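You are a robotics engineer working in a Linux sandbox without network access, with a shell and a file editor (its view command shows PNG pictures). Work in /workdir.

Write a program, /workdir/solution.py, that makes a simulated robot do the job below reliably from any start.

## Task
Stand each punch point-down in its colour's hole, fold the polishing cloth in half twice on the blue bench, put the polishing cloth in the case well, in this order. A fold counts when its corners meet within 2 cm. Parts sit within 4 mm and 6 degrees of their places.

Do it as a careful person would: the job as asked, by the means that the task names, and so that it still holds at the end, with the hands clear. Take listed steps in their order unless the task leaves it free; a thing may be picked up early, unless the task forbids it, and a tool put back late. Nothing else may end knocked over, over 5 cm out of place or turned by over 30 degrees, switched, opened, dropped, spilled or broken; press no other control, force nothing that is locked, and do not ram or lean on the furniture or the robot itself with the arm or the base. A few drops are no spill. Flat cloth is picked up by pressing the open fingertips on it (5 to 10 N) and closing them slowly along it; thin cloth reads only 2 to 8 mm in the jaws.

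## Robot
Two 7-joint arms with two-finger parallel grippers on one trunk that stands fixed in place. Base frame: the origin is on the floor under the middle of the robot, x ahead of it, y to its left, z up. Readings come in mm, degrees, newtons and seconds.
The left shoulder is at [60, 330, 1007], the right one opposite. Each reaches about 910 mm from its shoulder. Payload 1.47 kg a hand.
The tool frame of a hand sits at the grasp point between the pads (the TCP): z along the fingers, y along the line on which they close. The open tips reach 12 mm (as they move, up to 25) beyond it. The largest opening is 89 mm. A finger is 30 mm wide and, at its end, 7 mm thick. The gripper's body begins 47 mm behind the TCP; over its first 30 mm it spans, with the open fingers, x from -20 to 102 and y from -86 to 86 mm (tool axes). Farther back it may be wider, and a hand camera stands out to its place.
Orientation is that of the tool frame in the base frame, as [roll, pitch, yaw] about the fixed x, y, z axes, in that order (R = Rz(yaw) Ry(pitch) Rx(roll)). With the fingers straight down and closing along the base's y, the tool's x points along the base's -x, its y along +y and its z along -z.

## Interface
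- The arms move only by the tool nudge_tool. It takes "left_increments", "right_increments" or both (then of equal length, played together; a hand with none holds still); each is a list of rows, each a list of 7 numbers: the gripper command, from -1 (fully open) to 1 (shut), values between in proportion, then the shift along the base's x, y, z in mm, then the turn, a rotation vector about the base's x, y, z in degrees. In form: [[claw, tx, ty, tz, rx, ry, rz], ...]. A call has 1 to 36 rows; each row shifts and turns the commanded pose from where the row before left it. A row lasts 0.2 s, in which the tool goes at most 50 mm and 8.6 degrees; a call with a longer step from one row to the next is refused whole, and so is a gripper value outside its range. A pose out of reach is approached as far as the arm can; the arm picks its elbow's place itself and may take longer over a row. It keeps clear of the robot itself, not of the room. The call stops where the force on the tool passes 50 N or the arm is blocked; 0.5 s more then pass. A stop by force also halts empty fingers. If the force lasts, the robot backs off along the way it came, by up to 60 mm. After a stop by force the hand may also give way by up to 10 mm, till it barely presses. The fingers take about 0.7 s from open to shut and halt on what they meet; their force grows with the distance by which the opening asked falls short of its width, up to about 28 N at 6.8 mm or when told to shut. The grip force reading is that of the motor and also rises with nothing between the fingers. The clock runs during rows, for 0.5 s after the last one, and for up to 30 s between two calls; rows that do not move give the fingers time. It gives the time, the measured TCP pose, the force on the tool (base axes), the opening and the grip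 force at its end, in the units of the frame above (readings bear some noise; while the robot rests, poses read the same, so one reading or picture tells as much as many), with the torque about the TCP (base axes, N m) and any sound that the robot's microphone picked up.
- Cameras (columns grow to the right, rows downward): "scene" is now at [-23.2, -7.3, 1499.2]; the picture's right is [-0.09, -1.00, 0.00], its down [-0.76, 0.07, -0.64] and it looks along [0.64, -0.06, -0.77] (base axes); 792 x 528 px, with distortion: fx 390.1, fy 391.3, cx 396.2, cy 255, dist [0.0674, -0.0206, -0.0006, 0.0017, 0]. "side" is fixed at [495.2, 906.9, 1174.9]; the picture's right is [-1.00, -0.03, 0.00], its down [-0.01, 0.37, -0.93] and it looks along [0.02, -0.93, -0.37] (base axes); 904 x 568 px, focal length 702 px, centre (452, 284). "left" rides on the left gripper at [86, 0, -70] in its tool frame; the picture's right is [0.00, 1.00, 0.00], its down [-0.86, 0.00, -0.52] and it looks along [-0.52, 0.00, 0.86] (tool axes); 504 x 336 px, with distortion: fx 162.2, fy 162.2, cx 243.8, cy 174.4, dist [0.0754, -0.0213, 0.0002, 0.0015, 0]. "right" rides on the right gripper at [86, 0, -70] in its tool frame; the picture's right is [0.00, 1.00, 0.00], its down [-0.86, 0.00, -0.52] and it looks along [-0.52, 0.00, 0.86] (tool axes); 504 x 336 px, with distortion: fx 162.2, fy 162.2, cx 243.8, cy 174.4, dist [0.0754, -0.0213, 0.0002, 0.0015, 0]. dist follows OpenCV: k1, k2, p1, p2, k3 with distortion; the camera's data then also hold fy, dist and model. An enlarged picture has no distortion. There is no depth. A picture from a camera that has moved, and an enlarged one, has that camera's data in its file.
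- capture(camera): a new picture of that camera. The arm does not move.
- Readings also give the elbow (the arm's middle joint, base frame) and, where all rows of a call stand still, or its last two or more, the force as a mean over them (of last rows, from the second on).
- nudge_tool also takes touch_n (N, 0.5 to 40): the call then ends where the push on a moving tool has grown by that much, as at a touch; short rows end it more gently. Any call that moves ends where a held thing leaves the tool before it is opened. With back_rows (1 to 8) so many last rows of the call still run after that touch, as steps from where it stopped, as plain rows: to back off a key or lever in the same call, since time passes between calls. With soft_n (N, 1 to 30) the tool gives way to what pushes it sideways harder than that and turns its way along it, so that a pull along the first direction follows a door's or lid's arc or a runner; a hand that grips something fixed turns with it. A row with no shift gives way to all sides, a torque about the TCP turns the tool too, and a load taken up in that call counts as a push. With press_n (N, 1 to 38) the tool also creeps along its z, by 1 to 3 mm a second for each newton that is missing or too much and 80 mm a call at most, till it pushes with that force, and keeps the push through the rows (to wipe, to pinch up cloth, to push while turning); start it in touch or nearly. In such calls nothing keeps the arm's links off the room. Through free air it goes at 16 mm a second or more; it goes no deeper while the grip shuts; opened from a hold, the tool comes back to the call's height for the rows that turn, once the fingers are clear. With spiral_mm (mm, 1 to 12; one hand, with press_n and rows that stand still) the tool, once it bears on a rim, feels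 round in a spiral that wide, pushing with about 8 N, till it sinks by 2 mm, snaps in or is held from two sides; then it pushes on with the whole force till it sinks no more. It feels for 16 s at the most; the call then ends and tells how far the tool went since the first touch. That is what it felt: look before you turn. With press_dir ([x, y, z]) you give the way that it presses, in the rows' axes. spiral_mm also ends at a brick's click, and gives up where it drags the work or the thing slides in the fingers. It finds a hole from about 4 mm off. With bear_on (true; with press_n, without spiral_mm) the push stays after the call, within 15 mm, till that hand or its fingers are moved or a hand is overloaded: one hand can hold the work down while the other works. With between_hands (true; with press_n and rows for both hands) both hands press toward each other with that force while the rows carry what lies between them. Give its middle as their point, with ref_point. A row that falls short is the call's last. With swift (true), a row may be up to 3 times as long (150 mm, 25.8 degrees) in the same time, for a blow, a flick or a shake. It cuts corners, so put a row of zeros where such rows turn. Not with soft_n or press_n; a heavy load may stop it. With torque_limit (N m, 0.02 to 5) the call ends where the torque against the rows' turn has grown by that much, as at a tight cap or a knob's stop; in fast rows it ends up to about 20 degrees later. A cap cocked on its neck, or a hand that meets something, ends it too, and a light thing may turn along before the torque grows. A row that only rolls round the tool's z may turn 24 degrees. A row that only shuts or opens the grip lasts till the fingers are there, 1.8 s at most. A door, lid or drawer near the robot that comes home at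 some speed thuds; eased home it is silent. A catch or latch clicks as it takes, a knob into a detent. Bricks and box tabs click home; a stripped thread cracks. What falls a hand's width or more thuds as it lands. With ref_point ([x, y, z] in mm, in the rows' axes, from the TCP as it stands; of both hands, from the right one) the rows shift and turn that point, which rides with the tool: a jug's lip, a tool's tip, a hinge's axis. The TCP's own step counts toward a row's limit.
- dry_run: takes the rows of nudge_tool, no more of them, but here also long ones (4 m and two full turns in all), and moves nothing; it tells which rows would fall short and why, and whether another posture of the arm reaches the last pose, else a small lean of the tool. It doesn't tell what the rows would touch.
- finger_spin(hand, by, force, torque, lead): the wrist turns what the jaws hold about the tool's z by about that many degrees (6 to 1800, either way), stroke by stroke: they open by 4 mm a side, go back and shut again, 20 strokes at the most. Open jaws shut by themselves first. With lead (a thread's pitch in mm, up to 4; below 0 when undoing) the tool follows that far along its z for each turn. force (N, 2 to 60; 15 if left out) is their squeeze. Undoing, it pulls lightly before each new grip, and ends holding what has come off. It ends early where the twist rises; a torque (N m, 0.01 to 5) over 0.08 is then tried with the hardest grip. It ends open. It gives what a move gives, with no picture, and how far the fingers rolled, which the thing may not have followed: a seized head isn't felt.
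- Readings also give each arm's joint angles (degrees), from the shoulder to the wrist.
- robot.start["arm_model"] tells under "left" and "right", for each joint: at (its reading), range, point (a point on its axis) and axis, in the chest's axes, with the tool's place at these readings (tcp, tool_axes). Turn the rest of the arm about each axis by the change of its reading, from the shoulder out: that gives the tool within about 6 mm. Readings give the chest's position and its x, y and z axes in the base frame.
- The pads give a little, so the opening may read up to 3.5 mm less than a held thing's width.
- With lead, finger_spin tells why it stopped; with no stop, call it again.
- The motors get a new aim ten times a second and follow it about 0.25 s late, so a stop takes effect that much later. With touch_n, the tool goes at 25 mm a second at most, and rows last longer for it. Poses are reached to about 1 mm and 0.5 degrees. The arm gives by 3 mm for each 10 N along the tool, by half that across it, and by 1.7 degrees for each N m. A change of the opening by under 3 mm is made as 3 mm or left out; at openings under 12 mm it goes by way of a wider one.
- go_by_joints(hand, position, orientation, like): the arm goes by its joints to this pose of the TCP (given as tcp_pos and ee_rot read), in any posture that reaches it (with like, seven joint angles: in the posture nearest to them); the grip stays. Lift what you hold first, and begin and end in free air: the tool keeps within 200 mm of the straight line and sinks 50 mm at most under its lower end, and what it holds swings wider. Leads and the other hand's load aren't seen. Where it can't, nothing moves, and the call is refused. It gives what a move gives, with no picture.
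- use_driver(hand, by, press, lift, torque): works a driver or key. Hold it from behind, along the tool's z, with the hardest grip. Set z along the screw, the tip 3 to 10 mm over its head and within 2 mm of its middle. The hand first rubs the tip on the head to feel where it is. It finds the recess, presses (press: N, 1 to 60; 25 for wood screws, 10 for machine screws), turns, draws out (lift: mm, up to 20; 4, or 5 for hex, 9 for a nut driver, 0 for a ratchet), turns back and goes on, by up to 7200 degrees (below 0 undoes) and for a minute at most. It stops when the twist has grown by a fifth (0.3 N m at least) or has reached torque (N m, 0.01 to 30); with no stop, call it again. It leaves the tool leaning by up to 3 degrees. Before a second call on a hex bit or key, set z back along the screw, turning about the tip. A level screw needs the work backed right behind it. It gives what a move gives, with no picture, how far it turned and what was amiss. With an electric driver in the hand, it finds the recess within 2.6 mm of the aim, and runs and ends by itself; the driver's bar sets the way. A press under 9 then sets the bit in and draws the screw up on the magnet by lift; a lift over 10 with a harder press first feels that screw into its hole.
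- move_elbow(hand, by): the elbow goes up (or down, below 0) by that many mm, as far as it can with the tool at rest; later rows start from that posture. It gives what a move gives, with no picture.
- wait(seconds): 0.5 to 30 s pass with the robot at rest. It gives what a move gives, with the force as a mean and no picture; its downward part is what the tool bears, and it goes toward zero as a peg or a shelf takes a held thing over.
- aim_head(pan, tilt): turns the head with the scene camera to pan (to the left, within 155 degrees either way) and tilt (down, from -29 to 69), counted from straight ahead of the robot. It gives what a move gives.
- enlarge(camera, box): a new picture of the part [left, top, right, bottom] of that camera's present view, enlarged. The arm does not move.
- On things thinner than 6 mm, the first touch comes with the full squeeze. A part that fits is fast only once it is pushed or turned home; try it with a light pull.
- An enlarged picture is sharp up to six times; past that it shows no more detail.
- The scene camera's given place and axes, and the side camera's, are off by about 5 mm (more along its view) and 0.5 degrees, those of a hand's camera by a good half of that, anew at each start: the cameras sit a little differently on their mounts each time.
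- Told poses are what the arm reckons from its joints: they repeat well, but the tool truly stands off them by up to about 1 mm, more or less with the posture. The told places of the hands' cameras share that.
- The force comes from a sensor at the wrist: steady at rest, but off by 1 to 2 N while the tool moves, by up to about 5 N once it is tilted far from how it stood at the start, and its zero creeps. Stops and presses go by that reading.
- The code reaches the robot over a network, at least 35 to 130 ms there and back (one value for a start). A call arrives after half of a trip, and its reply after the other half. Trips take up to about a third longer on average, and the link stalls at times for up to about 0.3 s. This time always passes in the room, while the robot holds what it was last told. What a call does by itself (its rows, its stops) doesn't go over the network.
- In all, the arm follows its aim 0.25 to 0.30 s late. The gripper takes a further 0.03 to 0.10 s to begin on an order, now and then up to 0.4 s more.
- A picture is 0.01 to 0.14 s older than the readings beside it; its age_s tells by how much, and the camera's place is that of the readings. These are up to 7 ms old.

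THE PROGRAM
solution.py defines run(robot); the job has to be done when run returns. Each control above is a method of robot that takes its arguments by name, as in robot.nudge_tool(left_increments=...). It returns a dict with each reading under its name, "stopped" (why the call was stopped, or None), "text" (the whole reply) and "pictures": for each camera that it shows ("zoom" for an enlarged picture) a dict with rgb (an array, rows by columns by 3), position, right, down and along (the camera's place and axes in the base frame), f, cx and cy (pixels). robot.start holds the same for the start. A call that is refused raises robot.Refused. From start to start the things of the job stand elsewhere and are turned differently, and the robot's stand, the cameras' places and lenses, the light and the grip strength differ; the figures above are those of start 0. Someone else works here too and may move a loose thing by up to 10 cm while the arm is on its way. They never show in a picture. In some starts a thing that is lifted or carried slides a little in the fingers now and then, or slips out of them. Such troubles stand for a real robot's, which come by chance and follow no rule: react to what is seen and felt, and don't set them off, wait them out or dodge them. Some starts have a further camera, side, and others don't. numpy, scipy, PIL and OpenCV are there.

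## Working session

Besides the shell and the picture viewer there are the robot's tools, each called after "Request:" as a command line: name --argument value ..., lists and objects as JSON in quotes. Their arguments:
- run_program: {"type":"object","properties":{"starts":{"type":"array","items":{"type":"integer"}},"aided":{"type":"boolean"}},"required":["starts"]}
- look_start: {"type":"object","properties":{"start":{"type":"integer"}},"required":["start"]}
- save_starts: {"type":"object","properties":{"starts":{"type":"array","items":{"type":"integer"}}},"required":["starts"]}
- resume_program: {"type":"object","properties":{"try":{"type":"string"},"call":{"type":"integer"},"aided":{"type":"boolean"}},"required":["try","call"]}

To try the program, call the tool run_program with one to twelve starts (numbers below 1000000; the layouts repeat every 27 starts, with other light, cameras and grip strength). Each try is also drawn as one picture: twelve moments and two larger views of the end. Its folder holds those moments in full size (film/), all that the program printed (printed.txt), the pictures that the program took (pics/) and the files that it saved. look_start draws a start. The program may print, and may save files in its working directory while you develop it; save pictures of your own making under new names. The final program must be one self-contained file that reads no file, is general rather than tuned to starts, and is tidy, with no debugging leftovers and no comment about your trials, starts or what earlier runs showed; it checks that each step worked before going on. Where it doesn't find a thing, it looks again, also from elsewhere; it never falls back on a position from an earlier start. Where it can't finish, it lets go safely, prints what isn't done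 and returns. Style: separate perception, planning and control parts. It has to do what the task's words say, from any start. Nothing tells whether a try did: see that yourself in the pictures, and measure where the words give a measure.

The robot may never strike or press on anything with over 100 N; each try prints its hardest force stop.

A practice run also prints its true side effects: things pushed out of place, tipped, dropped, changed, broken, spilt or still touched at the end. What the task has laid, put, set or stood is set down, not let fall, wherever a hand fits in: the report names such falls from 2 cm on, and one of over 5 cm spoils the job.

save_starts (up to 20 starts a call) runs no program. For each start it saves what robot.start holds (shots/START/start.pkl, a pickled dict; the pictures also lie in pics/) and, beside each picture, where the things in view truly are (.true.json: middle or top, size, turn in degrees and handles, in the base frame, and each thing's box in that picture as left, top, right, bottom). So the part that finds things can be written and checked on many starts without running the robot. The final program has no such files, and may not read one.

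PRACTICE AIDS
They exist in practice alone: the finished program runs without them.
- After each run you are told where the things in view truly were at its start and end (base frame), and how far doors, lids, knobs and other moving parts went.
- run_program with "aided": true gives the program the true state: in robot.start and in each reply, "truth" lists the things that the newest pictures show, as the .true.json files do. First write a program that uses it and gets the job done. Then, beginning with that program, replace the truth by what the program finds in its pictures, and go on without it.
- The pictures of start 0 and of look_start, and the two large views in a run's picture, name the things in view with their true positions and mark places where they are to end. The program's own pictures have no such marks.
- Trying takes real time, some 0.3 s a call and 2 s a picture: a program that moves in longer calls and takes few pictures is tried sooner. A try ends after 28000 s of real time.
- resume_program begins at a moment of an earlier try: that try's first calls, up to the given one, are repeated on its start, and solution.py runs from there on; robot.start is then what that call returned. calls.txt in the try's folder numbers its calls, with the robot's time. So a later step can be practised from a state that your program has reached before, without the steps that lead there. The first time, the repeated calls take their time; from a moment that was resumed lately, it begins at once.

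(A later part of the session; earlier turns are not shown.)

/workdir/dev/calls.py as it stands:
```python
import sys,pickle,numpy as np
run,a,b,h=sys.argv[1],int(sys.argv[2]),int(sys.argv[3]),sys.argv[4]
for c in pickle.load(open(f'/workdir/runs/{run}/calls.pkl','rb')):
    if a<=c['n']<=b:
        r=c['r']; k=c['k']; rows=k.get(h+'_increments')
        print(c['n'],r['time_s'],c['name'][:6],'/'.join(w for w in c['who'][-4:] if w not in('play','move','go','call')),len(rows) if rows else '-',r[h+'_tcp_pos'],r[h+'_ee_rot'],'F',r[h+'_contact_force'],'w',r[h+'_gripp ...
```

```bash
cd /workdir && cut -c1-210 runs/081_start224/printed.txt | grep -v "flat?\| corner \|offer" | head -90
```

```text
#8 12 case [590.2, -86.8] 92.3
#14 22 mount left [-1.1, 0.5, 4.9, 0.0, -0.1, -0.1]
#22 34 case [592.8, -83.0] 92.3
#28 44 mount right [0.1, 0.2, 1.8, -0.0, 0.0, 0.0]
#34 54 rack [707.7, -384.9] 9.6 9
#88 143 carry short pink
#115 189 rack [707.6, -385.4] 9.5 3
#155 257 case [591.0, -83.7] 92.5
#160 264 cloth [669.0, 235.8] | open 0.35 top 58 d [97, 178, 200]  
#167 275 cloth [543.1, 381.3] | open 0.43 top 51 d [57, 172, 175]  
#174 293 cloth [658.0, 328.4] | open 0.78 top 29 d [187, 291, 403]  
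#180 304 cloth [550.3, 375.2] | open 0.78 top 28 d [185, 296, 393]  
#187 322 cloth [648.4, 306.2] | open 0.68 top 17 d [171, 302, 415]  
#193 335 cloth [541.2, 371.6] | open 0.70 top 20 d [170, 300, 409]  
STOPPED 197 349.1 stopped in row 15 (left hand): the force on the tool passed its limit at 50 N (the readings are from after the stop); the commanded pose is now the me
#200 353 cloth [628.0, 315.0] | open 0.98 top 8 d [285, 393, 424] [8, 1, 6, 2] 
#222 395 cloth [627.0, 314.8] | open 1.00 top 5 d [290, 408, 424] [5, 1, 5, 2] 
#222 395 tent [629.0, 315.5] -56.1 [14.0, 14.0, 17.0, 23.0, 23.0, 16.0, 10.0, 8.0, 7.0]
#231 420  hold (2.4, 20.4) (2.4, 19.9)
#241 440 cloth [664.6, 266.6] | open 0.51 top 18 d [8, 18, 285, 288, 292, 295] [1, 2, 4, 1] 
#241 440 folded? [3.8, 0.7] 0.971
#247 451 cloth [599.5, 596.6] | open 0.50 top 17 d [8, 23, 291, 291, 298, 298] [1, 2, 4, 1] 
#257 468 cloth [600.2, 596.3] | open 0.51 top 17 d [7, 25, 290, 292, 296, 298] [1, 2, 3, 1] 
#263 477 cloth [557.7, 600.0] | open 0.51 top 15 d [15, 27, 282, 287, 294, 300] [-15, -8, 4, 1] 
#265 485  hold (2.9, 27.0)
#267 489  page 290.0 11.7 0.3
#273 499 cloth [631.3, 599.9] | open 0.27 top 19 d [9, 11, 11, 20, 21, 26] 698,667,8 708,669,3 702,675,2 707,649,1 
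#279 507 cloth [631.5, 600.1] | open 0.27 top 19 d [9, 11, 11, 20, 21, 26] 699,667,8 709,669,3 703,675,2 708,649,1 
#279 507 folded? [3.8, 8.1] 0.948
#281 512 case [591.3, -83.6] 92.5
#281 512 lay right [162.0, -113.0]
#287 526 cloth [478.8, 204.1] | open 0.27 top 22 d [9, 11, 11, 20, 21, 26] 543,274,8 553,276,3 547,282,2 552,256,1 
#293 536 cloth [477.5, 90.3] | open 0.27 top 22 d [8, 11, 12, 21, 21, 26] 542,160,8 552,163,3 546,168,2 551,142,1 
#298 549  hold (5.9, 27.9)
#300 554 travel short right [-118.4, 30.3, 5.4] ['right hand out of reach, approached as far as the arm can: row 1 (row 1: joint 3 at its end (1 is at the shoulder); short by 11.0 mm and 6.0 degrees)']
#301 555 travel short right [-117.9, 29.0, 4.5] ['right hand out of reach, approached as far as the arm can: row 1 (row 1: joint 3 at its end (1 is at the shoulder); short by 11.0 mm and 6.0 degrees)']
#311 573 case [592.6, -83.9] 92.3
#313 575 cloth well [705.5, -79.5] (array([702., -82.]), -0.4) | open 0.27 top 29 d [2, 10, 11, 21, 22, 22] 766,-9,7 767,1,8 768,1,10 746,0,11 [702.0, -78.0, 750.0]
#313 575 folded? [8.7, 13.7] 0.938
#318 588  hold (7.3, 24.9)
#325 602 case [593.0, -84.3] 92.2
#327 604 cloth well [706.0, -80.0] None | open 0.18 top 48 d [5, 21, 25, 41, 42, 47] 704,295,1 688,334,1 693,335,2 670,327,8 [654.0, 253.0, 756.0]
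#332 612 cloth [648.5, 254.3] | open 0.18 top 48 d [5, 21, 25, 41, 42, 47] 704,295,1 688,334,1 693,335,2 670,327,8 
#332 612 folded? [-37.0, 17.6] 0.782
#332 612 folded? [-37.0, -129.9] 0.782
#339 625 cloth [489.5, 378.8] | open 0.20 top 42 d [4, 30, 34, 43, 44, 58] 450,434,1 410,417,-6 409,421,-5 415,388,1 
#346 643 cloth [764.1, 305.5] | open 0.23 top 35 d [5, 34, 38, 46, 51, 82] [1, 1, 2, 1] 
#346 643 folded? [-17.7, -115.8] 0.806
#352 655 cloth [498.4, 370.7] | open 0.24 top 27 d [5, 23, 24, 42, 43, 64] [1, 1, 3, 3] 
#360 674 cloth [756.4, 301.4] | open 0.29 top 23 d [17, 26, 41, 42, 56, 76] [3, 1, 1, 1] 
#360 674 folded? [14.5, -119.8] 0.815
#366 686 cloth [502.1, 378.5] | open 0.28 top 21 d [15, 26, 40, 41, 54, 75] [1, -3, -2, 0] 
#373 703 cloth [755.3, 297.7] | open 0.28 top 21 d [7, 23, 28, 29, 34, 47] 663,343,1 651,318,1 653,311,1 671,297,6 
#373 703 folded? [12.4, -121.4] 0.853
#379 714 cloth [500.2, 380.0] | open 0.29 top 20 d [7, 23, 28, 29, 34, 47] 514,481,1 486,483,1 480,479,1 473,458,6 
#386 731 cloth [759.7, 292.2] | open 0.29 top 30 d [2, 20, 22, 26, 27, 35] 791,386,1 767,396,1 766,395,3 758,377,6 
#386 731 folded? [11.9, -134.1] 0.903
#392 742 cloth [505.8, 378.9] | open 0.29 top 31 d [2, 19, 21, 26, 27, 34] 603,352,1 611,377,1 610,378,3 592,384,6 
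#400 761 cloth [757.7, 306.0] | open 0.28 top 29 d [2, 21, 22, 26, 27, 34] 841,249,1 857,270,1 857,271,3 840,283,6 
#400 761 folded? [11.2, -134.1] 0.911
#406 776 cloth [507.8, 380.2] | open 0.29 top 27 d [2, 22, 24, 26, 27, 34] 410,393,1 405,367,-3 406,367,-1 427,364,6 
#414 796 cloth [755.4, 289.7] | open 0.28 top 27 d [5, 18, 19, 23, 24, 33] 657,318,1 650,301,1 652,296,2 669,288,6 
#414 796 folded? [11.7, -129.5] 0.882
#419 810  hold (8.4, 27.4)
#429 828 cloth [669.3, 246.9] | open 0.18 top 71 d [27, 63, 85, 99, 133, 153] [1, 1, 1, 9] 
#429 828 folded? [-49.3, -91.1] 0.747
#435 844 cloth [497.2, 382.8] | open 0.20 top 51 d [19, 61, 89, 103, 132, 149] [1, 1, 2, 6] 
#443 865 cloth [679.9, 284.5] | open 0.47 top 31 d [13, 13, 284, 293, 294, 303] [6, 3, 1, 3] 
#443 865 folded? [0.7, 8.1] 0.856
#449 880 cloth [542.7, 381.6] | open 0.46 top 27 d [12, 13, 279, 288, 288, 297] [7, 3, 1, 3] 
#457 899 cloth [692.8, 324.2] | open 0.50 top 25 d [11, 14, 280, 290, 294, 304] [5, 2, 1, 3] 
#457 899 folded? [-0.8, 9.7] 0.919
#463 909 cloth [567.6, 378.4] | open 0.50 top 19 d [11, 13, 277, 286, 289, 299] [5, 2, -2, 2] 
#470 929 cloth [688.5, 282.1] | open 0.51 top 11 d [4, 8, 283, 287, 290, 294] [8, 3, 1, 2] 
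#470 929 folded? [-1.2, 6.5] 0.964
#476 939 cloth [599.4, 594.2] | open 0.51 top 10 d [5, 9, 289, 293, 296, 300] [8, 3, 1, 2] 
#482 948 cloth [557.6, 598.8] | open 0.50 top 10 d [9, 12, 288, 288, 295, 296] [8, 3, -11, 1] 
#484 957  hold (2.9, 27.8)
#486 960  page 294.9 14.6 1.7
#492 972 cloth [629.1, 599.0] | open 0.27 top 18 d [2, 5, 7, 7, 7, 8] 704,667,3 697,667,1 700,669,8 701,670,6 
#498 980 cloth [629.5, 599.7] | open 0.27 top 17 d [2, 5, 7, 7, 7, 7] 705,667,3 698,667,1 700,670,7 702,670,6 
#498 980 folded? [2.7, 6.5] 0.953
#500 983 case [590.7, -83.6] 92.6
#500 983 lay right [162.0, -113.0]
#506 996 cloth [480.6, 203.1] | open 0.27 top 17 d [3, 5, 7, 7, 7, 8] 554,273,3 547,272,1 549,275,8 551,275,6 
#512 1007 cloth [477.9, 91.3] | open 0.26 top 18 d [5, 5, 8, 8, 8, 9] 552,161,3 544,160,1 545,164,8 549,163,6 
#517 1019  hold (5.9, 28.0)
#519 1024 travel short right [-119.5, 32.1, 4.6] ['right hand out of reach, approached as far as the arm can: row 1 (row 1: the arm is stretched; short by 11.0 mm and 7.0 degrees)']
#520 1025 travel short right [-118.5, 31.3, 4.4] ['right hand out of reach, approached as far as the arm can: row 1 (row 1: the arm is stretched; short by 11.0 mm and 6.0 degrees)']
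#530 1045 case [592.8, -83.7] 92.2
```

```bash
cd /workdir; ls; wc -l src/*.py; cat build.sh; cat src/74_cloth.py
```

```text
__pycache__
build.sh
dev
pics
runs
shots
solution.py
src
src_027
src_030
src_031
src_053
src_056
src_060
src_065
src_070
src_075
start0
v
   180 src/10_geometry.py
   119 src/20_camera.py
   223 src/25_case_seen.py
    84 src/27_fallen_seen.py
   138 src/30_cloth_seen.py
    71 src/50_plan_reach.py
    93 src/52_plan_punch.py
   107 src/53_plan_rescue.py
   234 src/54_plan_cloth.py
   146 src/60_rig.py
   208 src/62_bench.py
   123 src/68_rescue.py
   178 src/70_punches.py
   122 src/72_handling.py
   213 src/74_cloth.py
    23 src/90_run.py
  2262 total
#!/bin/bash
cd /workdir
if [ $# = 0 ]; then cat src/*.py > solution.py; else (cat src/*.py | sed 's/^def run(robot):/def real_run(robot):/'; cat dev/head.py; for f in "$@"; do cat dev/$f.py; done) > solution.py; fi
python -m pyflakes solution.py 2>/dev/null; python -m py_compile solution.py


class ClothJob:
    """Spreads the cloth out, folds it twice and lays it in the well."""

    MOST_STEPS = 40

    def __init__(self, rig, bench):
        self.rig, self.bench, self.hands = rig, bench, Handling(rig)
        self.folds = 0          # how many folds have been made, if the outline bears them out
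        self.crease = None      # the way that the first crease faces
        self.hangings = []      # of the present run of them: (side of the corner, area afterward)
        self.leeway = 0.0       # how much thicker a hold may be, after some have been given up
        self.begun = False

    def do(self):
        """Takes the step that the cloth's present shape calls for, until it lies in the well."""
        bench, self.begun = self.bench, True
        bench.locate_case(LEFT)
        bench.locate_cloth()
        for _ in range(self.MOST_STEPS):
            if self.folds == 2 and is_folded(bench.cloth, 2, 0.93):
                if self.stow():
                    return
            elif self.folds and is_folded(bench.cloth, 1, 0.955 if self.hangings else 0.925):
                self.fold_again()
            elif is_flat(bench.cloth):
                self.fold_once()
            elif len(self.hangings) > 3 + np.argmax([0] + [area // 5000 for _, area in self.hangings]):
                self.fetch(bench.cloth)
                bench.give_way(LEFT)
                bench.locate_cloth()
            else:
                self.hang()
        raise Failed("the cloth is not folded and in the well")

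    def shove(self, goal, by=0.0, radius=250.0):
        """Slides the cloth as a whole, so that its middle comes to the goal."""
        bench = self.bench
        way = plan_shove(bench.cloth.centre, np.asarray(goal, float), by, case_points(bench.case))
        if way is None:
            raise Failed("the cloth lies where no hand can get at it")
        self.hands.slide(LEFT, way)
        if self.crease is not None:
            self.crease += by
        return bench.locate_cloth(goal, radius)

    def hang(self):
        """Hangs the cloth off the bench by a corner and draws it back up."""
        bench, cloth = self.bench, self.bench.cloth
        sense = self.hangings[-1][0] if len(self.hangings) > 1 else 0
        corner, lane = choose_corner(cloth, bool(self.hangings), sense), plan_lane(bench.case, bench.edge)
        side = side_of(corner, cloth)
        outward = bearing(corner.point - cloth.centre)
        behind = ((cloth.centre - cloth.points) @ unit(outward)).max()
        goal = np.array([bench.edge + behind - 25, lane])
        expected = goal + [length(corner.point - cloth.centre), 0]
        corner = min(self.shove(goal, -outward).corners, key=lambda k: k.doubt + 0.5 * length(k.point - expected))
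        note("corner", corner.point, corner.inward, corner.doubt)
        self.hands.hang(*plan_hang(corner, bench.edge, lane))
        self.folds, self.crease = min(self.folds, 1), None
        self.hangings.append((side, bench.locate_cloth([bench.edge, lane] + DRAWN_TO).area))

    def iron(self):
        """Wipes the corners of the flat cloth, since one that curls would be folded over."""
        bench, cloth = self.bench, self.bench.cloth
        outwards = cloth.box(FOLD_ANGLE).angle + np.array([225, 135, 45, -45])
        ways = [iron_way(cloth.extreme(outward), outward) for outward in outwards]
        for way in ways:
            if room(LEFT, way, 0, case_points(bench.case)) > 10 and bench.travel(LEFT, way[0], 0):
                self.hands.iron(way)
        bench.locate_cloth(cloth.centre)

    def fold_once(self):
        """Both hands lift the cloth by its middle line and lay the hanging halves down together."""
        rig, bench, hands = self.rig, self.bench, self.hands
        self.iron()
        centre, angle, span = middle_line(bench.cloth, bench.cloth.box(FOLD_ANGLE).angle)
        ways = plan_tent(centre, angle, span, case_points(bench.case), 6)
        if ways is None:
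            return self.shove([bench.edge, plan_lane(bench.case, bench.edge)] + DRAWN_TO, FOLD_ANGLE - angle)
        note("tent", centre, angle, np.array([lean_of(pose.R) for pose in ways[RIGHT]]))
        self.hangings = []
        hover = {hand: with_tips_at(way[0], PINCH_OPENING, 70) for hand, way in ways.items()}
        rig.rest(LEFT, aloft(LEFT, hover[LEFT], 60))
        if all(bench.travel(hand, hover[hand], PINCH_OPENING) for hand in (RIGHT, LEFT)):
            if hands.pinch({hand: way[0] for hand, way in ways.items()}):
                rig.move({hand: way[1:4] for hand, way in ways.items()}, step=25)
                rig.move({hand: way[4:] for hand, way in ways.items()}, step=49)
            hands.release(ways)
        rig.go(LEFT, aloft(LEFT, rig.pose(LEFT), 60))
        bench.park(RIGHT)
        self.folds, self.crease = 1, bench.locate_cloth(centre).box(angle).angle

    def offer(self, lane, depth):
        """Squares the folded cloth, which is that deep, up to the bench's edge, with its near side jutting over it.
        That side may droop, so the far one is the measure."""
        bench = self.bench
        far = bench.edge - GRIP_GAP - GRIP_DEPTH + depth
        box = bench.cloth.box()
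        for _ in range(3):
            box = self.shove([far - box.size[0] / 2, lane], -box.angle, depth / 2 + 60).box()
            note(" offer", box.centre[0] + box.size[0] / 2 - far, box.angle, box.size)
            if abs(box.centre[0] + box.size[0] / 2 - far) < 7 and abs(box.angle) < 5:
                break
        return box

    def take_back(self, hand):
        """Gives up a hold at the bench's edge and slides the cloth onto the bench again."""
        bench = self.bench
        self.leeway += 1.5
        self.hands.release([hand], 70)
        bench.give_way(LEFT)
        bench.locate_cloth(bench.cloth.centre)
        if hand == RIGHT:
            self.shove([bench.cloth.centre[0], bench.case.left_end + 130])
        self.shove(bench.cloth.centre + [55, 0])

    def fold_again(self):
        """The left hand takes one end of the strip at the bench's edge and turns it over like a page."""
        rig, bench, hands = self.rig, self.bench, self.hands
        self.hangings = []
        strip = self.shove([bench.edge + 170, EDGE_LANE[LEFT]], -bench.cloth.lengthwise().angle).box()
        if self.crease is not None:
            outward = nearest(strip.angle + 90, self.crease, 180)
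            for along in (85, -85):
                hands.dab(strip.centre + along * unit(strip.angle) + (strip.size[1] / 2 - 12) * unit(outward), outward)
            strip = bench.locate_cloth(strip.centre, 200).box()
        whole = sum(far_side(bench.cloth, strip.centre, strip.angle + end) for end in (0, 180))
        strip = self.offer(EDGE_LANE[LEFT], strip.size[0])
        grip, heading = grip_spot(strip, bench.edge), strip.angle
        ahead = far_side(bench.cloth, grip, heading)
        held = whole - ahead
        if not hands.scoop(LEFT, scoop_way(LEFT, grip, heading, 4), 7.5 + self.leeway):
            return self.take_back(LEFT)
        rig.go(LEFT, *page_turn(grip, heading, ahead - held)[:3], step=25)
        end = grip + (ahead - 30) * unit(heading)
        seen = find_cloth(rig.look(LEFT, circle(end, 100, BENCH_Z)), end, 90, bench.case)
        drawn = 0 if seen is None else np.clip(far_side(seen, grip, heading) - ahead, -5, 30)
        note(" page", whole, held, float(drawn))
        rig.go(LEFT, *page_turn(grip, heading, ahead + drawn - held)[3:], step=25)
        hands.release([LEFT], 60)
        self.folds = 2
        square = bench.locate_cloth(strip.centre + [70, 0], 160).box()
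        hands.dab(square.centre - (square.size[0] / 2 - 12) * unit(square.angle), square.angle)
        bench.locate_cloth(square.centre, 130)

    def stow(self):
        """Takes the square by its last crease and lays it in the well; tells whether it lies there as it should."""
        rig, bench, hands = self.rig, self.bench, self.hands
        bench.locate_case(LEFT)
        hand, way = plan_lay(bench.case, bench.edge)
        note("lay", hand, bench.case.local(tip_of(way[2])))
        depth = bench.cloth.box().size[0]
        if hand == RIGHT:
            self.offer(bench.case.left_end + 130, depth)
        square = self.offer(EDGE_LANE[hand], depth)
        grip = grip_spot(square, bench.edge)
        bench.give_way(hand)
        approach = scoop_way(hand, grip, square.angle, 8)
        if not (bench.travel(hand, approach[0][1]) and hands.scoop(hand, approach, 9.5 + self.leeway)):
            self.take_back(hand)
            return False
        rig.go(hand, *lift_way(hand, grip, square.angle, 290), way[0], step=30)
        if hands.holds(hand) and bench.travel(hand, way[0]):
            rig.go(hand, *way[1:3], step=25)
            rig.go(hand, *way[3:], step=18)
        if not rig.arrived(hand, way[-1]):
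            self.let_go()
        hands.release([hand])
        return self.is_stowed(hand)

    def is_stowed(self, hand):
        """Whether the cloth lies folded in the well. If not, it is brought back to the bench and found there."""
        bench = self.bench
        for attempt in range(4):
            cloth = bench.view_well(hand)
            note("cloth well", bench.case.well, cloth and (cloth.centre.round(), float(bench.case.beyond_well(cloth.points).max())))
            if cloth is None:
                break
            if attempt == 0 and is_folded(cloth, 2, 0.943, 19) and bench.case.beyond_well(cloth.points).max() < 4:
                return True
            self.fetch(cloth)
        bench.give_way(LEFT)
        bench.locate_cloth()
        return False

    def fetch(self, cloth):
        """Pinches the cloth up, wherever it lies, and lets it down loosely on the open bench."""
        rig, bench = self.rig, self.bench
        plan = plan_fetch(cloth, bench.case)
        if plan is None:
            raise Failed("the cloth lies where no hand can get at it")
        hand, pose = plan
        self.hangings = []
        bench.give_way(hand)
        for force in (8, 11):
            if (bench.travel(hand, with_tips_at(pose, SHOVE_OPENING, 80), SHOVE_OPENING)
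                    and self.hands.pinch_by_feel(hand, pose, force)):
                rig.go(hand, aloft(hand, pose, 200), step=30)
                self.let_go()
                break
            self.hands.release([hand])

    def let_go(self):
        """Lowers cloth that hangs from a hand onto the open bench."""
        rig, bench = self.rig, self.bench
        spot = np.array([bench.edge + DRAWN_TO[0], bench.case.left_end + 170])
        for hand in (LEFT, RIGHT):
            if rig.opening[hand] == 0 and self.hands.holds(hand):
                R = pointing_down(azimuth(hand, spot))
                rig.go(hand, aloft(hand, rig.pose(hand), 150), *[leaning(hand, spot, height, R) for height in (335, 25)], step=35)
                self.hands.release([hand])
```

```bash
cd /workdir; cat src/54_plan_cloth.py; python dev/calls.py 081_start221 278 300 right
```

```text
WRIST_NEAR = 185.0
TRAVEL_HEIGHT = BENCH_Z + 185
SHOVE_OPENING = 80.0
PINCH_OPENING = 50.0
RIDGE_WIDTH = 13.0          # closing further under pressure would tuck a second pleat in
PINCH_INSET = {LEFT: 18.0, RIGHT: 25.0}     # the right hand leans, and touches with its tips' near corners
GRIP_DEPTH = 22.0           # how much of an edge the jaws take
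GRIP_GAP = 6.0              # between the fingertips and the bench's edge
PAGE_RUN_ON = 10.0          # an end that is let go upright falls forward by that much
EDGE_LANE = {LEFT: 600.0, RIGHT: 90.0}      # the y at which a hand has room to work level with the bench's edge
GRIP_LEAN = {LEFT: 70.0, RIGHT: 60.0}        # a steeper finger would scrape the top layer back
DRAW_ANGLE = -15.0          # cloth drawn square over the bench's edge may catch on it
DRAWN_TO = np.array([222.0, -77.0])         # where the cloth's middle comes to lie, from the edge and the lane
FOLD_ANGLE = -55.0          # the way that one of its sides then faces


def in_reach(hand, pose_at, leans):
    """The first of the leans at which the wrist is neither too far from the shoulder nor too near."""
    for lean in leans:
        pose = pose_at(lean)
        if WRIST_NEAR < stretch(hand, pose) < WRIST_REACH - 8:
            break
    return pose


LEANS = sorted(range(-30, 56), key=abs)


def leaning(hand, xy, height, R):
    """Shut fingertips at xy, tilted from R along the arm no more than the reach demands."""
    along = turn("z", azimuth(hand, xy))
    return in_reach(hand, lambda lean: tip_pose(xy, height, along @ turn("y", -lean) @ along.T @ R), LEANS)


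def pitched(hand, xy, height, yaw):
    """Like `leaning`, but with both fingertips level."""
    return in_reach(hand, lambda pitch: tip_pose(xy, height, pointing_down(yaw, pitch)), LEANS)


def aloft(hand, pose, extra=0.0):
    """The pose, raised until the fingertips pass over everything."""
    tip = tip_of(pose)
    return leaning(hand, tip, max(TRAVEL_HEIGHT + extra, tip[2]) - BENCH_Z, pose.R)


def edgewise(heading, lean):
    """Tool axes for holding a sheet by its faces: the fingers lean toward `heading` and the jaws
    close in the upright plane of that heading."""
    return pointing_down(heading + 90, 0, -lean)


def tip_height(pose, opening):
    """How far the lowest point of the fingers stands above the bench."""
    corners = np.array([[x, side * (opening / 2 + 5), tip_reach(opening)] for x in (-11, 11) for side in (-1, 1)])
    return float((pose.p + corners @ pose.R.T)[:, 2].min() - BENCH_Z)


def with_tips_at(pose, opening, height):
    return Pose(pose.p + [0, 0, height - tip_height(pose, opening)], pose.R)


def case_points(case):
    """Points on the case's rim and bar, and on the punches in it."""
    def outline(corners, z):
        return at_height(np.concatenate(np.linspace(corners, np.roll(corners, 1, 0), 24)), z)

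    return np.r_[outline(case.corners, WELL_RIM), outline(case.bar, HOLE_TOP),
                 punch_points({colour: case.hole(colour) for colour in COLOURS})]


def room(hand, poses, opening, obstacles):
    """The least clearance along the poses; below zero if one is out of reach."""
    return min(clearance(pose, opening, obstacles) if reachable(hand, pose, 0, 160) else -50.0 for pose in poses)


def plan_shove(middle, goal, by, obstacles):
    """Poses for two fingertips of the left hand that slide cloth from `middle` to `goal` and turn it by
    that angle, or None. They press off its middle only where they must."""
    spots = [np.zeros(2)] + [off * unit(bearing(goal - middle) + side) for off in (35, 70) for side in (0, 60, -60)]
    for most, spot, swivel in product((32, 50), spots, sorted(range(-135, 136, 15), key=abs)):
        start, end = middle + spot, goal + turn("z", by)[:2, :2] @ spot
        yaw = azimuth(LEFT, (start + end) / 2) + swivel - by / 2
        way = [pitched(LEFT, start + share * (end - start), 0, yaw + share * by) for share in np.linspace(0, 1, 5)]
        if max(lean_of(pose.R) for pose in way) < most and room(LEFT, way, SHOVE_OPENING, obstacles) > 10:
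            return way
    return None


def choose_corner(cloth, just_hung, sense):
    """The bend of the outline that is likeliest to be a free corner. After a hanging, it is to be a
    neighbour of the corner that was pinned, so that the pleats of that hanging are pulled apart; and
    rather the one that carries on round the cloth in the same sense, since two corners can keep a hem."""
    pinned = cloth.extreme(DRAW_ANGLE)

    def doubt(corner):
        return (corner.doubt + just_hung * 0.2 * min(abs(length(corner.point - pinned) - CLOTH_SIDE), 100)
                - 9 * sense * side_of(corner, cloth))

    return min(cloth.corners, key=doubt)


def side_of(corner, cloth):
    """1 or -1 as the corner lies left or right of the way that the cloth was drawn up."""
    return np.sign((corner.point - cloth.centre) @ unit(DRAW_ANGLE + 90))


def lift_way(hand, grip, heading, height):
    """Poses that raise an edge gripped at the bench's edge until the cloth hangs over the bench."""
    return [leaning(hand, grip + [x, 0], up, edgewise(heading, lean))
            for x, up, lean in ((10, 45, 40), (70, 150, 15), (120, height, 0))]


def plan_hang(corner, edge, lane):
    """Two lists of poses for a pin on the corner. The first pushes the cloth off the bench's edge and
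    sweeps along it till all of the cloth hangs; the second draws it back up, which irons it out."""
    start, brink = corner.point + 26 * unit(corner.inward), edge + 18
    askew = wrap(corner.inward - 180 - 0.7 * DRAW_ANGLE)
    off = [(start + [brink, start[1]]) / 2, [brink, start[1]]] + [[brink, lane + y] for y in (180, 40, -110, 0)]
    back = [[brink, lane] + along * unit(DRAW_ANGLE) for along in (100, 200, 300, 400)]
    off, back = ([leaning(LEFT, np.array(xy), 0, pointing_down(-askew / 2)) for xy in way] for way in (off, back))
    return [leaning(LEFT, start, 0, pointing_down(askew / 2))] + off, back


def iron_way(tip, outward):
    """Poses that bring the shut fingertips down on a corner from within, and wipe out over its tip."""
    R = pointing_down(nearest(outward + 90, azimuth(LEFT, tip), 180))
    return [with_tips_at(leaning(LEFT, tip + along * unit(outward), 0, R), 0, height)
            for along, height in ((-24, 50), (-24, 20), (-10, 5), (0, 5))]


def tent_ways(centre, angle, span, run, landing):
    """For each hand, poses that pinch the cloth's middle line, lift it till both halves hang and draw back
    (the first four), and lay the halves down together toward `angle`. Their ends touch down in a nearly level
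    `run` up to `landing`, so that they trail; set down upright, they would curl under."""
    spots = {hand: centre + (span / 2 - PINCH_INSET[hand]) * unit(angle + side)
             for hand, side in ((LEFT, 90), (RIGHT, -90))}
    stations = [(0, 0), (0, 60), (0, 155), (landing - run, 152), (landing - run + 2, 142), (landing, 122),
                (landing + 65, 58), (landing + 110, 18), (landing + 124, 10)]
    return {hand: [pitched(hand, spot + along * unit(angle), height, angle + 90) for along, height in stations]
            for hand, spot in spots.items()}


def plan_tent(centre, angle, span, obstacles, margin):
    """The tent ways that leave the hands room, with a long run and little lean of the right hand; or None.
    The folded cloth stays within the ground that the flat one covered."""
    choices = []
    for run, landing in product((72, 46, 20), (20, 0, -20, -40, -60)):
        ways = tent_ways(centre, angle, span, run, landing)
        free = min(room(hand, way, PINCH_OPENING, obstacles) for hand, way in ways.items())
        if free > margin and run - landing < 110:
            choices.append((max(20, *(lean_of(pose.R) for pose in ways[RIGHT])) - 0.25 * run - min(free, 14), ways))
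    return min(choices, key=lambda choice: choice[0])[1] if choices else None


def plan_lane(case, edge):
    """The y at which to hang the cloth over the edge. Drawn up from there, it comes to lie as near to
    the right hand as the case allows, but no nearer than that hand needs."""
    obstacles = case_points(case)
    axes = np.array([unit(FOLD_ANGLE), unit(FOLD_ANGLE + 90)])
    for lane in np.arange(634 - 0.62 * edge, 600, 10):
        centre = np.array([edge, lane]) + DRAWN_TO
        if (np.abs((obstacles[:, :2] - centre) @ axes.T).max(1).min() > CLOTH_SIDE / 2 + 20
                and plan_tent(centre, FOLD_ANGLE, CLOTH_SIDE, obstacles, 22)):
            break
    return float(lane)


def grip_spot(box, edge):
    """Where the fingertips meet on the middle line of cloth that juts over the bench's edge."""
    return box.centre + (edge - GRIP_GAP - box.centre[0]) / unit(box.angle)[0] * unit(box.angle)


def scoop_way(hand, grip, heading, thickness):
    """(opening, pose) pairs that bring the lower fingertip under jutting cloth, even if it droops, raise
    it, and close the upper finger on it."""
    R = edgewise(heading, GRIP_LEAN[hand])
    upward = R[:, 1] * np.sign(R[2, 1])
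    wide = 66 / upward[2]
    stations = [(wide, 50, 90), (wide, 50, -32), (wide, 0, -32), (wide, 6, -16), (wide, 7, -4), (60, 4, 3),
                (44, 1, 5), (26, 1, 5), (thickness + 8, 1, 5), (thickness, 1, 5)]
    return [(opening, Pose(at_height(grip - back * unit(heading), BENCH_Z + height) + opening / 2 * upward
                           - tip_reach(opening) * R[:, 2], R)) for opening, back, height in stations]


def page_turn(grip, heading, span):
    """Poses that carry the strip's near end, held at `grip`, up over the middle and down `span` farther on.
    The first three raise it and leave the strip slack, so that it is not drawn along."""
    span -= PAGE_RUN_ON
    stations = [(20, 38, 38), (52, 80, 20), (120, 112, 0), (0.72 * span, 98, -8), (0.93 * span, 50, -10), (span, 14, -10)]
    return [leaning(LEFT, grip + along * unit(heading), height, edgewise(heading, lean))
            for along, height, lean in stations]


def lay_way(hand, case, heading, flip, start):
    """Poses that lower the folded cloth's free end outside that end of the well which lies toward `heading`
    (in the case's frame), and draw it in over the wall, so that all its layers trail; set down upright, a corner
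    would buckle. With a flip of 180 degrees it comes to lie on its other face."""
    heading += case.angle
    stations = [(start - 20, 290, 45), (start, 205, 55), (start, 148, 58), (112, 141, 56), (86, 114, 54), (58, 77, 50),
                (0, 40, 44), (-30, 26, 42), (-52, 19, 42)]
    return [leaning(hand, case.well + along * unit(heading), height, edgewise(heading, lean) @ turn("z", flip))
            for along, height, lean in stations]


def plan_lay(case, edge):
    """(hand, way) for laying the cloth along the well, its held edge as level as can be
    and the fingers leaning toward its free end."""
    obstacles, choices = case_points(case), []
    passage = obstacles[obstacles[:, 1] > EDGE_LANE[RIGHT] - 100, 0].min(initial=np.inf) - edge
    toll = {LEFT: 0, RIGHT: 9 + max(0, 135 - passage) + max(0, 320 - edge)}
    for hand, heading, flip, start in product((LEFT, RIGHT), (0, 180), (0, 180), (162, 155, 148, 141)):
        way = lay_way(hand, case, heading, flip, start)
        skew = max(np.degrees(np.arcsin(abs(pose.R[2, 0]))) for pose in way[1:])
        upright = 42 - np.degrees(np.arcsin(way[-1].R[:2, 2] @ unit(case.angle + heading)))
        wrist = min(np.linalg.norm(obstacles - wrist_of(hand, pose), axis=1).min() for pose in way)
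        free = min(room(hand, way, 0, obstacles), wrist - 75)
        choices.append((skew + upright / 2 + 6 * max(0, 8 - free) + toll[hand] + flip / 60 - 0.6 * start, hand, way))
    return min(choices, key=lambda choice: choice[0])[1:]


def plan_fetch(cloth, case):
    """(hand, pose) for pinching cloth that lies in or on the case, where its support is level; or None."""
    grid = cloth.centre + pattern_grid(150, 150, 25).reshape(-1, 2)
    inset = np.array([cv2.pointPolygonTest(cloth.points.astype(np.float32), tuple(xy), True) for xy in grid])
    level = np.maximum(-case.beyond_well(grid), case.beyond_case(grid))
    obstacles = case_points(case)
    for spot in grid[np.argsort(-np.minimum(inset, level - 15))[:12]]:
        for most, hand, swivel in product((25, 50), (LEFT, RIGHT), sorted(range(-120, 121, 20), key=abs)):
            pose = pitched(hand, spot, HOLE_FLOOR - BENCH_Z, azimuth(hand, spot) + swivel)
            if lean_of(pose.R) < most and room(hand, [pose], SHOVE_OPENING, obstacles) > 8:
                return hand, pose
    return None
278 486.9 nudge_ park - [330.0, -559.9, 1099.3] [179.8, -0.1, -20.1] F [-0.5, 0.1, 0.5] w 49.5 0.0 
279 488.9 go_by_ stow/give_way/park/rest - [330.2, -559.7, 1099.2] [179.8, -0.1, -20.0] F [-0.5, 0.3, 0.5] w 49.5 0.1 
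280 494.0 nudge_ travel 18 [328.8, 89.1, 872.3] [119.8, -0.2, 90.2] F [-1.0, 0.3, 0.4] w 49.5 0.1 
281 496.3 nudge_ scoop 7 [378.2, 90.8, 749.4] [120.0, 0.3, 90.2] F [-0.9, -0.1, 0.6] w 76.3 0.1 
282 498.6 nudge_ do/stow/scoop 8 [354.6, 89.8, 761.3] [120.1, 0.1, 90.4] F [-0.7, 0.5, 0.5] w 5.9 27.1 
283 504.6 nudge_ stow 26 [683.2, 70.5, 1047.1] [135.2, 0.1, 166.6] F [-0.6, 0.7, 0.8] w 5.3 28.1 
284 505.4 nudge_ travel 1 [682.2, 70.5, 1047.8] [134.8, 0.0, 167.0] F [-0.9, 0.6, 0.9] w 5.3 27.9 
285 508.4 nudge_ stow 7 [686.6, 87.1, 901.9] [122.1, 0.1, 167.0] F [-1.0, 0.9, 0.8] w 5.3 27.8 
286 511.4 nudge_ stow 17 [657.7, -40.9, 814.0] [133.3, -0.2, 166.8] F [-0.8, 0.8, 0.8] w 5.3 27.8 
287 518.9 nudge_ let_go 34 [593.5, 274.5, 786.3] [179.8, -34.2, 48.8] F [-0.8, 0.3, 1.9] w 4.8 28.0 
288 520.3 nudge_ stow/let_go/release 2 [593.9, 274.0, 785.5] [179.8, -34.1, 48.8] F [-0.9, 0.7, 1.0] w 49.9 0.1 
289 521.3 nudge_ let_go/release 1 [580.6, 259.3, 814.8] [179.8, -34.2, 48.9] F [-1.1, 0.5, 0.7] w 49.9 0.0 
290 522.2 nudge_ release/lift 1 [581.1, 258.8, 859.0] [179.8, -34.0, 48.8] F [-0.9, 0.5, 0.5] w 49.9 0.0 
291 523.6 nudge_ do/stow/release 2 [581.3, 259.0, 860.1] [179.8, -34.1, 48.8] F [-0.7, 1.1, 0.6] w 49.5 0.1 
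292 524.6 nudge_ stow/release 1 [567.8, 244.6, 888.7] [179.8, -34.2, 48.8] F [-1.0, 0.4, 0.9] w 49.5 0.0 
293 526.4 nudge_ release/lift 1 [567.4, 245.3, 932.9] [-179.7, -34.1, 48.4] F [-0.8, 0.6, 0.6] w 49.5 0.0 
294 528.8 nudge_ travel 8 [571.8, -67.5, 1034.7] [179.8, -15.1, 24.5] F [-1.0, 0.5, 0.7] w 49.5 0.0 
296 531.0 nudge_ travel 1 [572.6, -66.2, 1034.7] [179.7, -15.1, 24.1] F [-0.6, 0.5, 0.8] w 49.5 0.0 
298 532.0 nudge_ park 1 [572.6, -66.2, 1034.7] [179.7, -15.1, 24.0] F [-1.0, 0.5, 0.5] w 49.5 0.1 
299 535.1 go_by_ is_stowed/give_way/park/rest - [330.4, -560.1, 1100.0] [179.9, 0.0, -20.2] F [-0.6, 0.4, 0.3] w 49.5 0.1 
```

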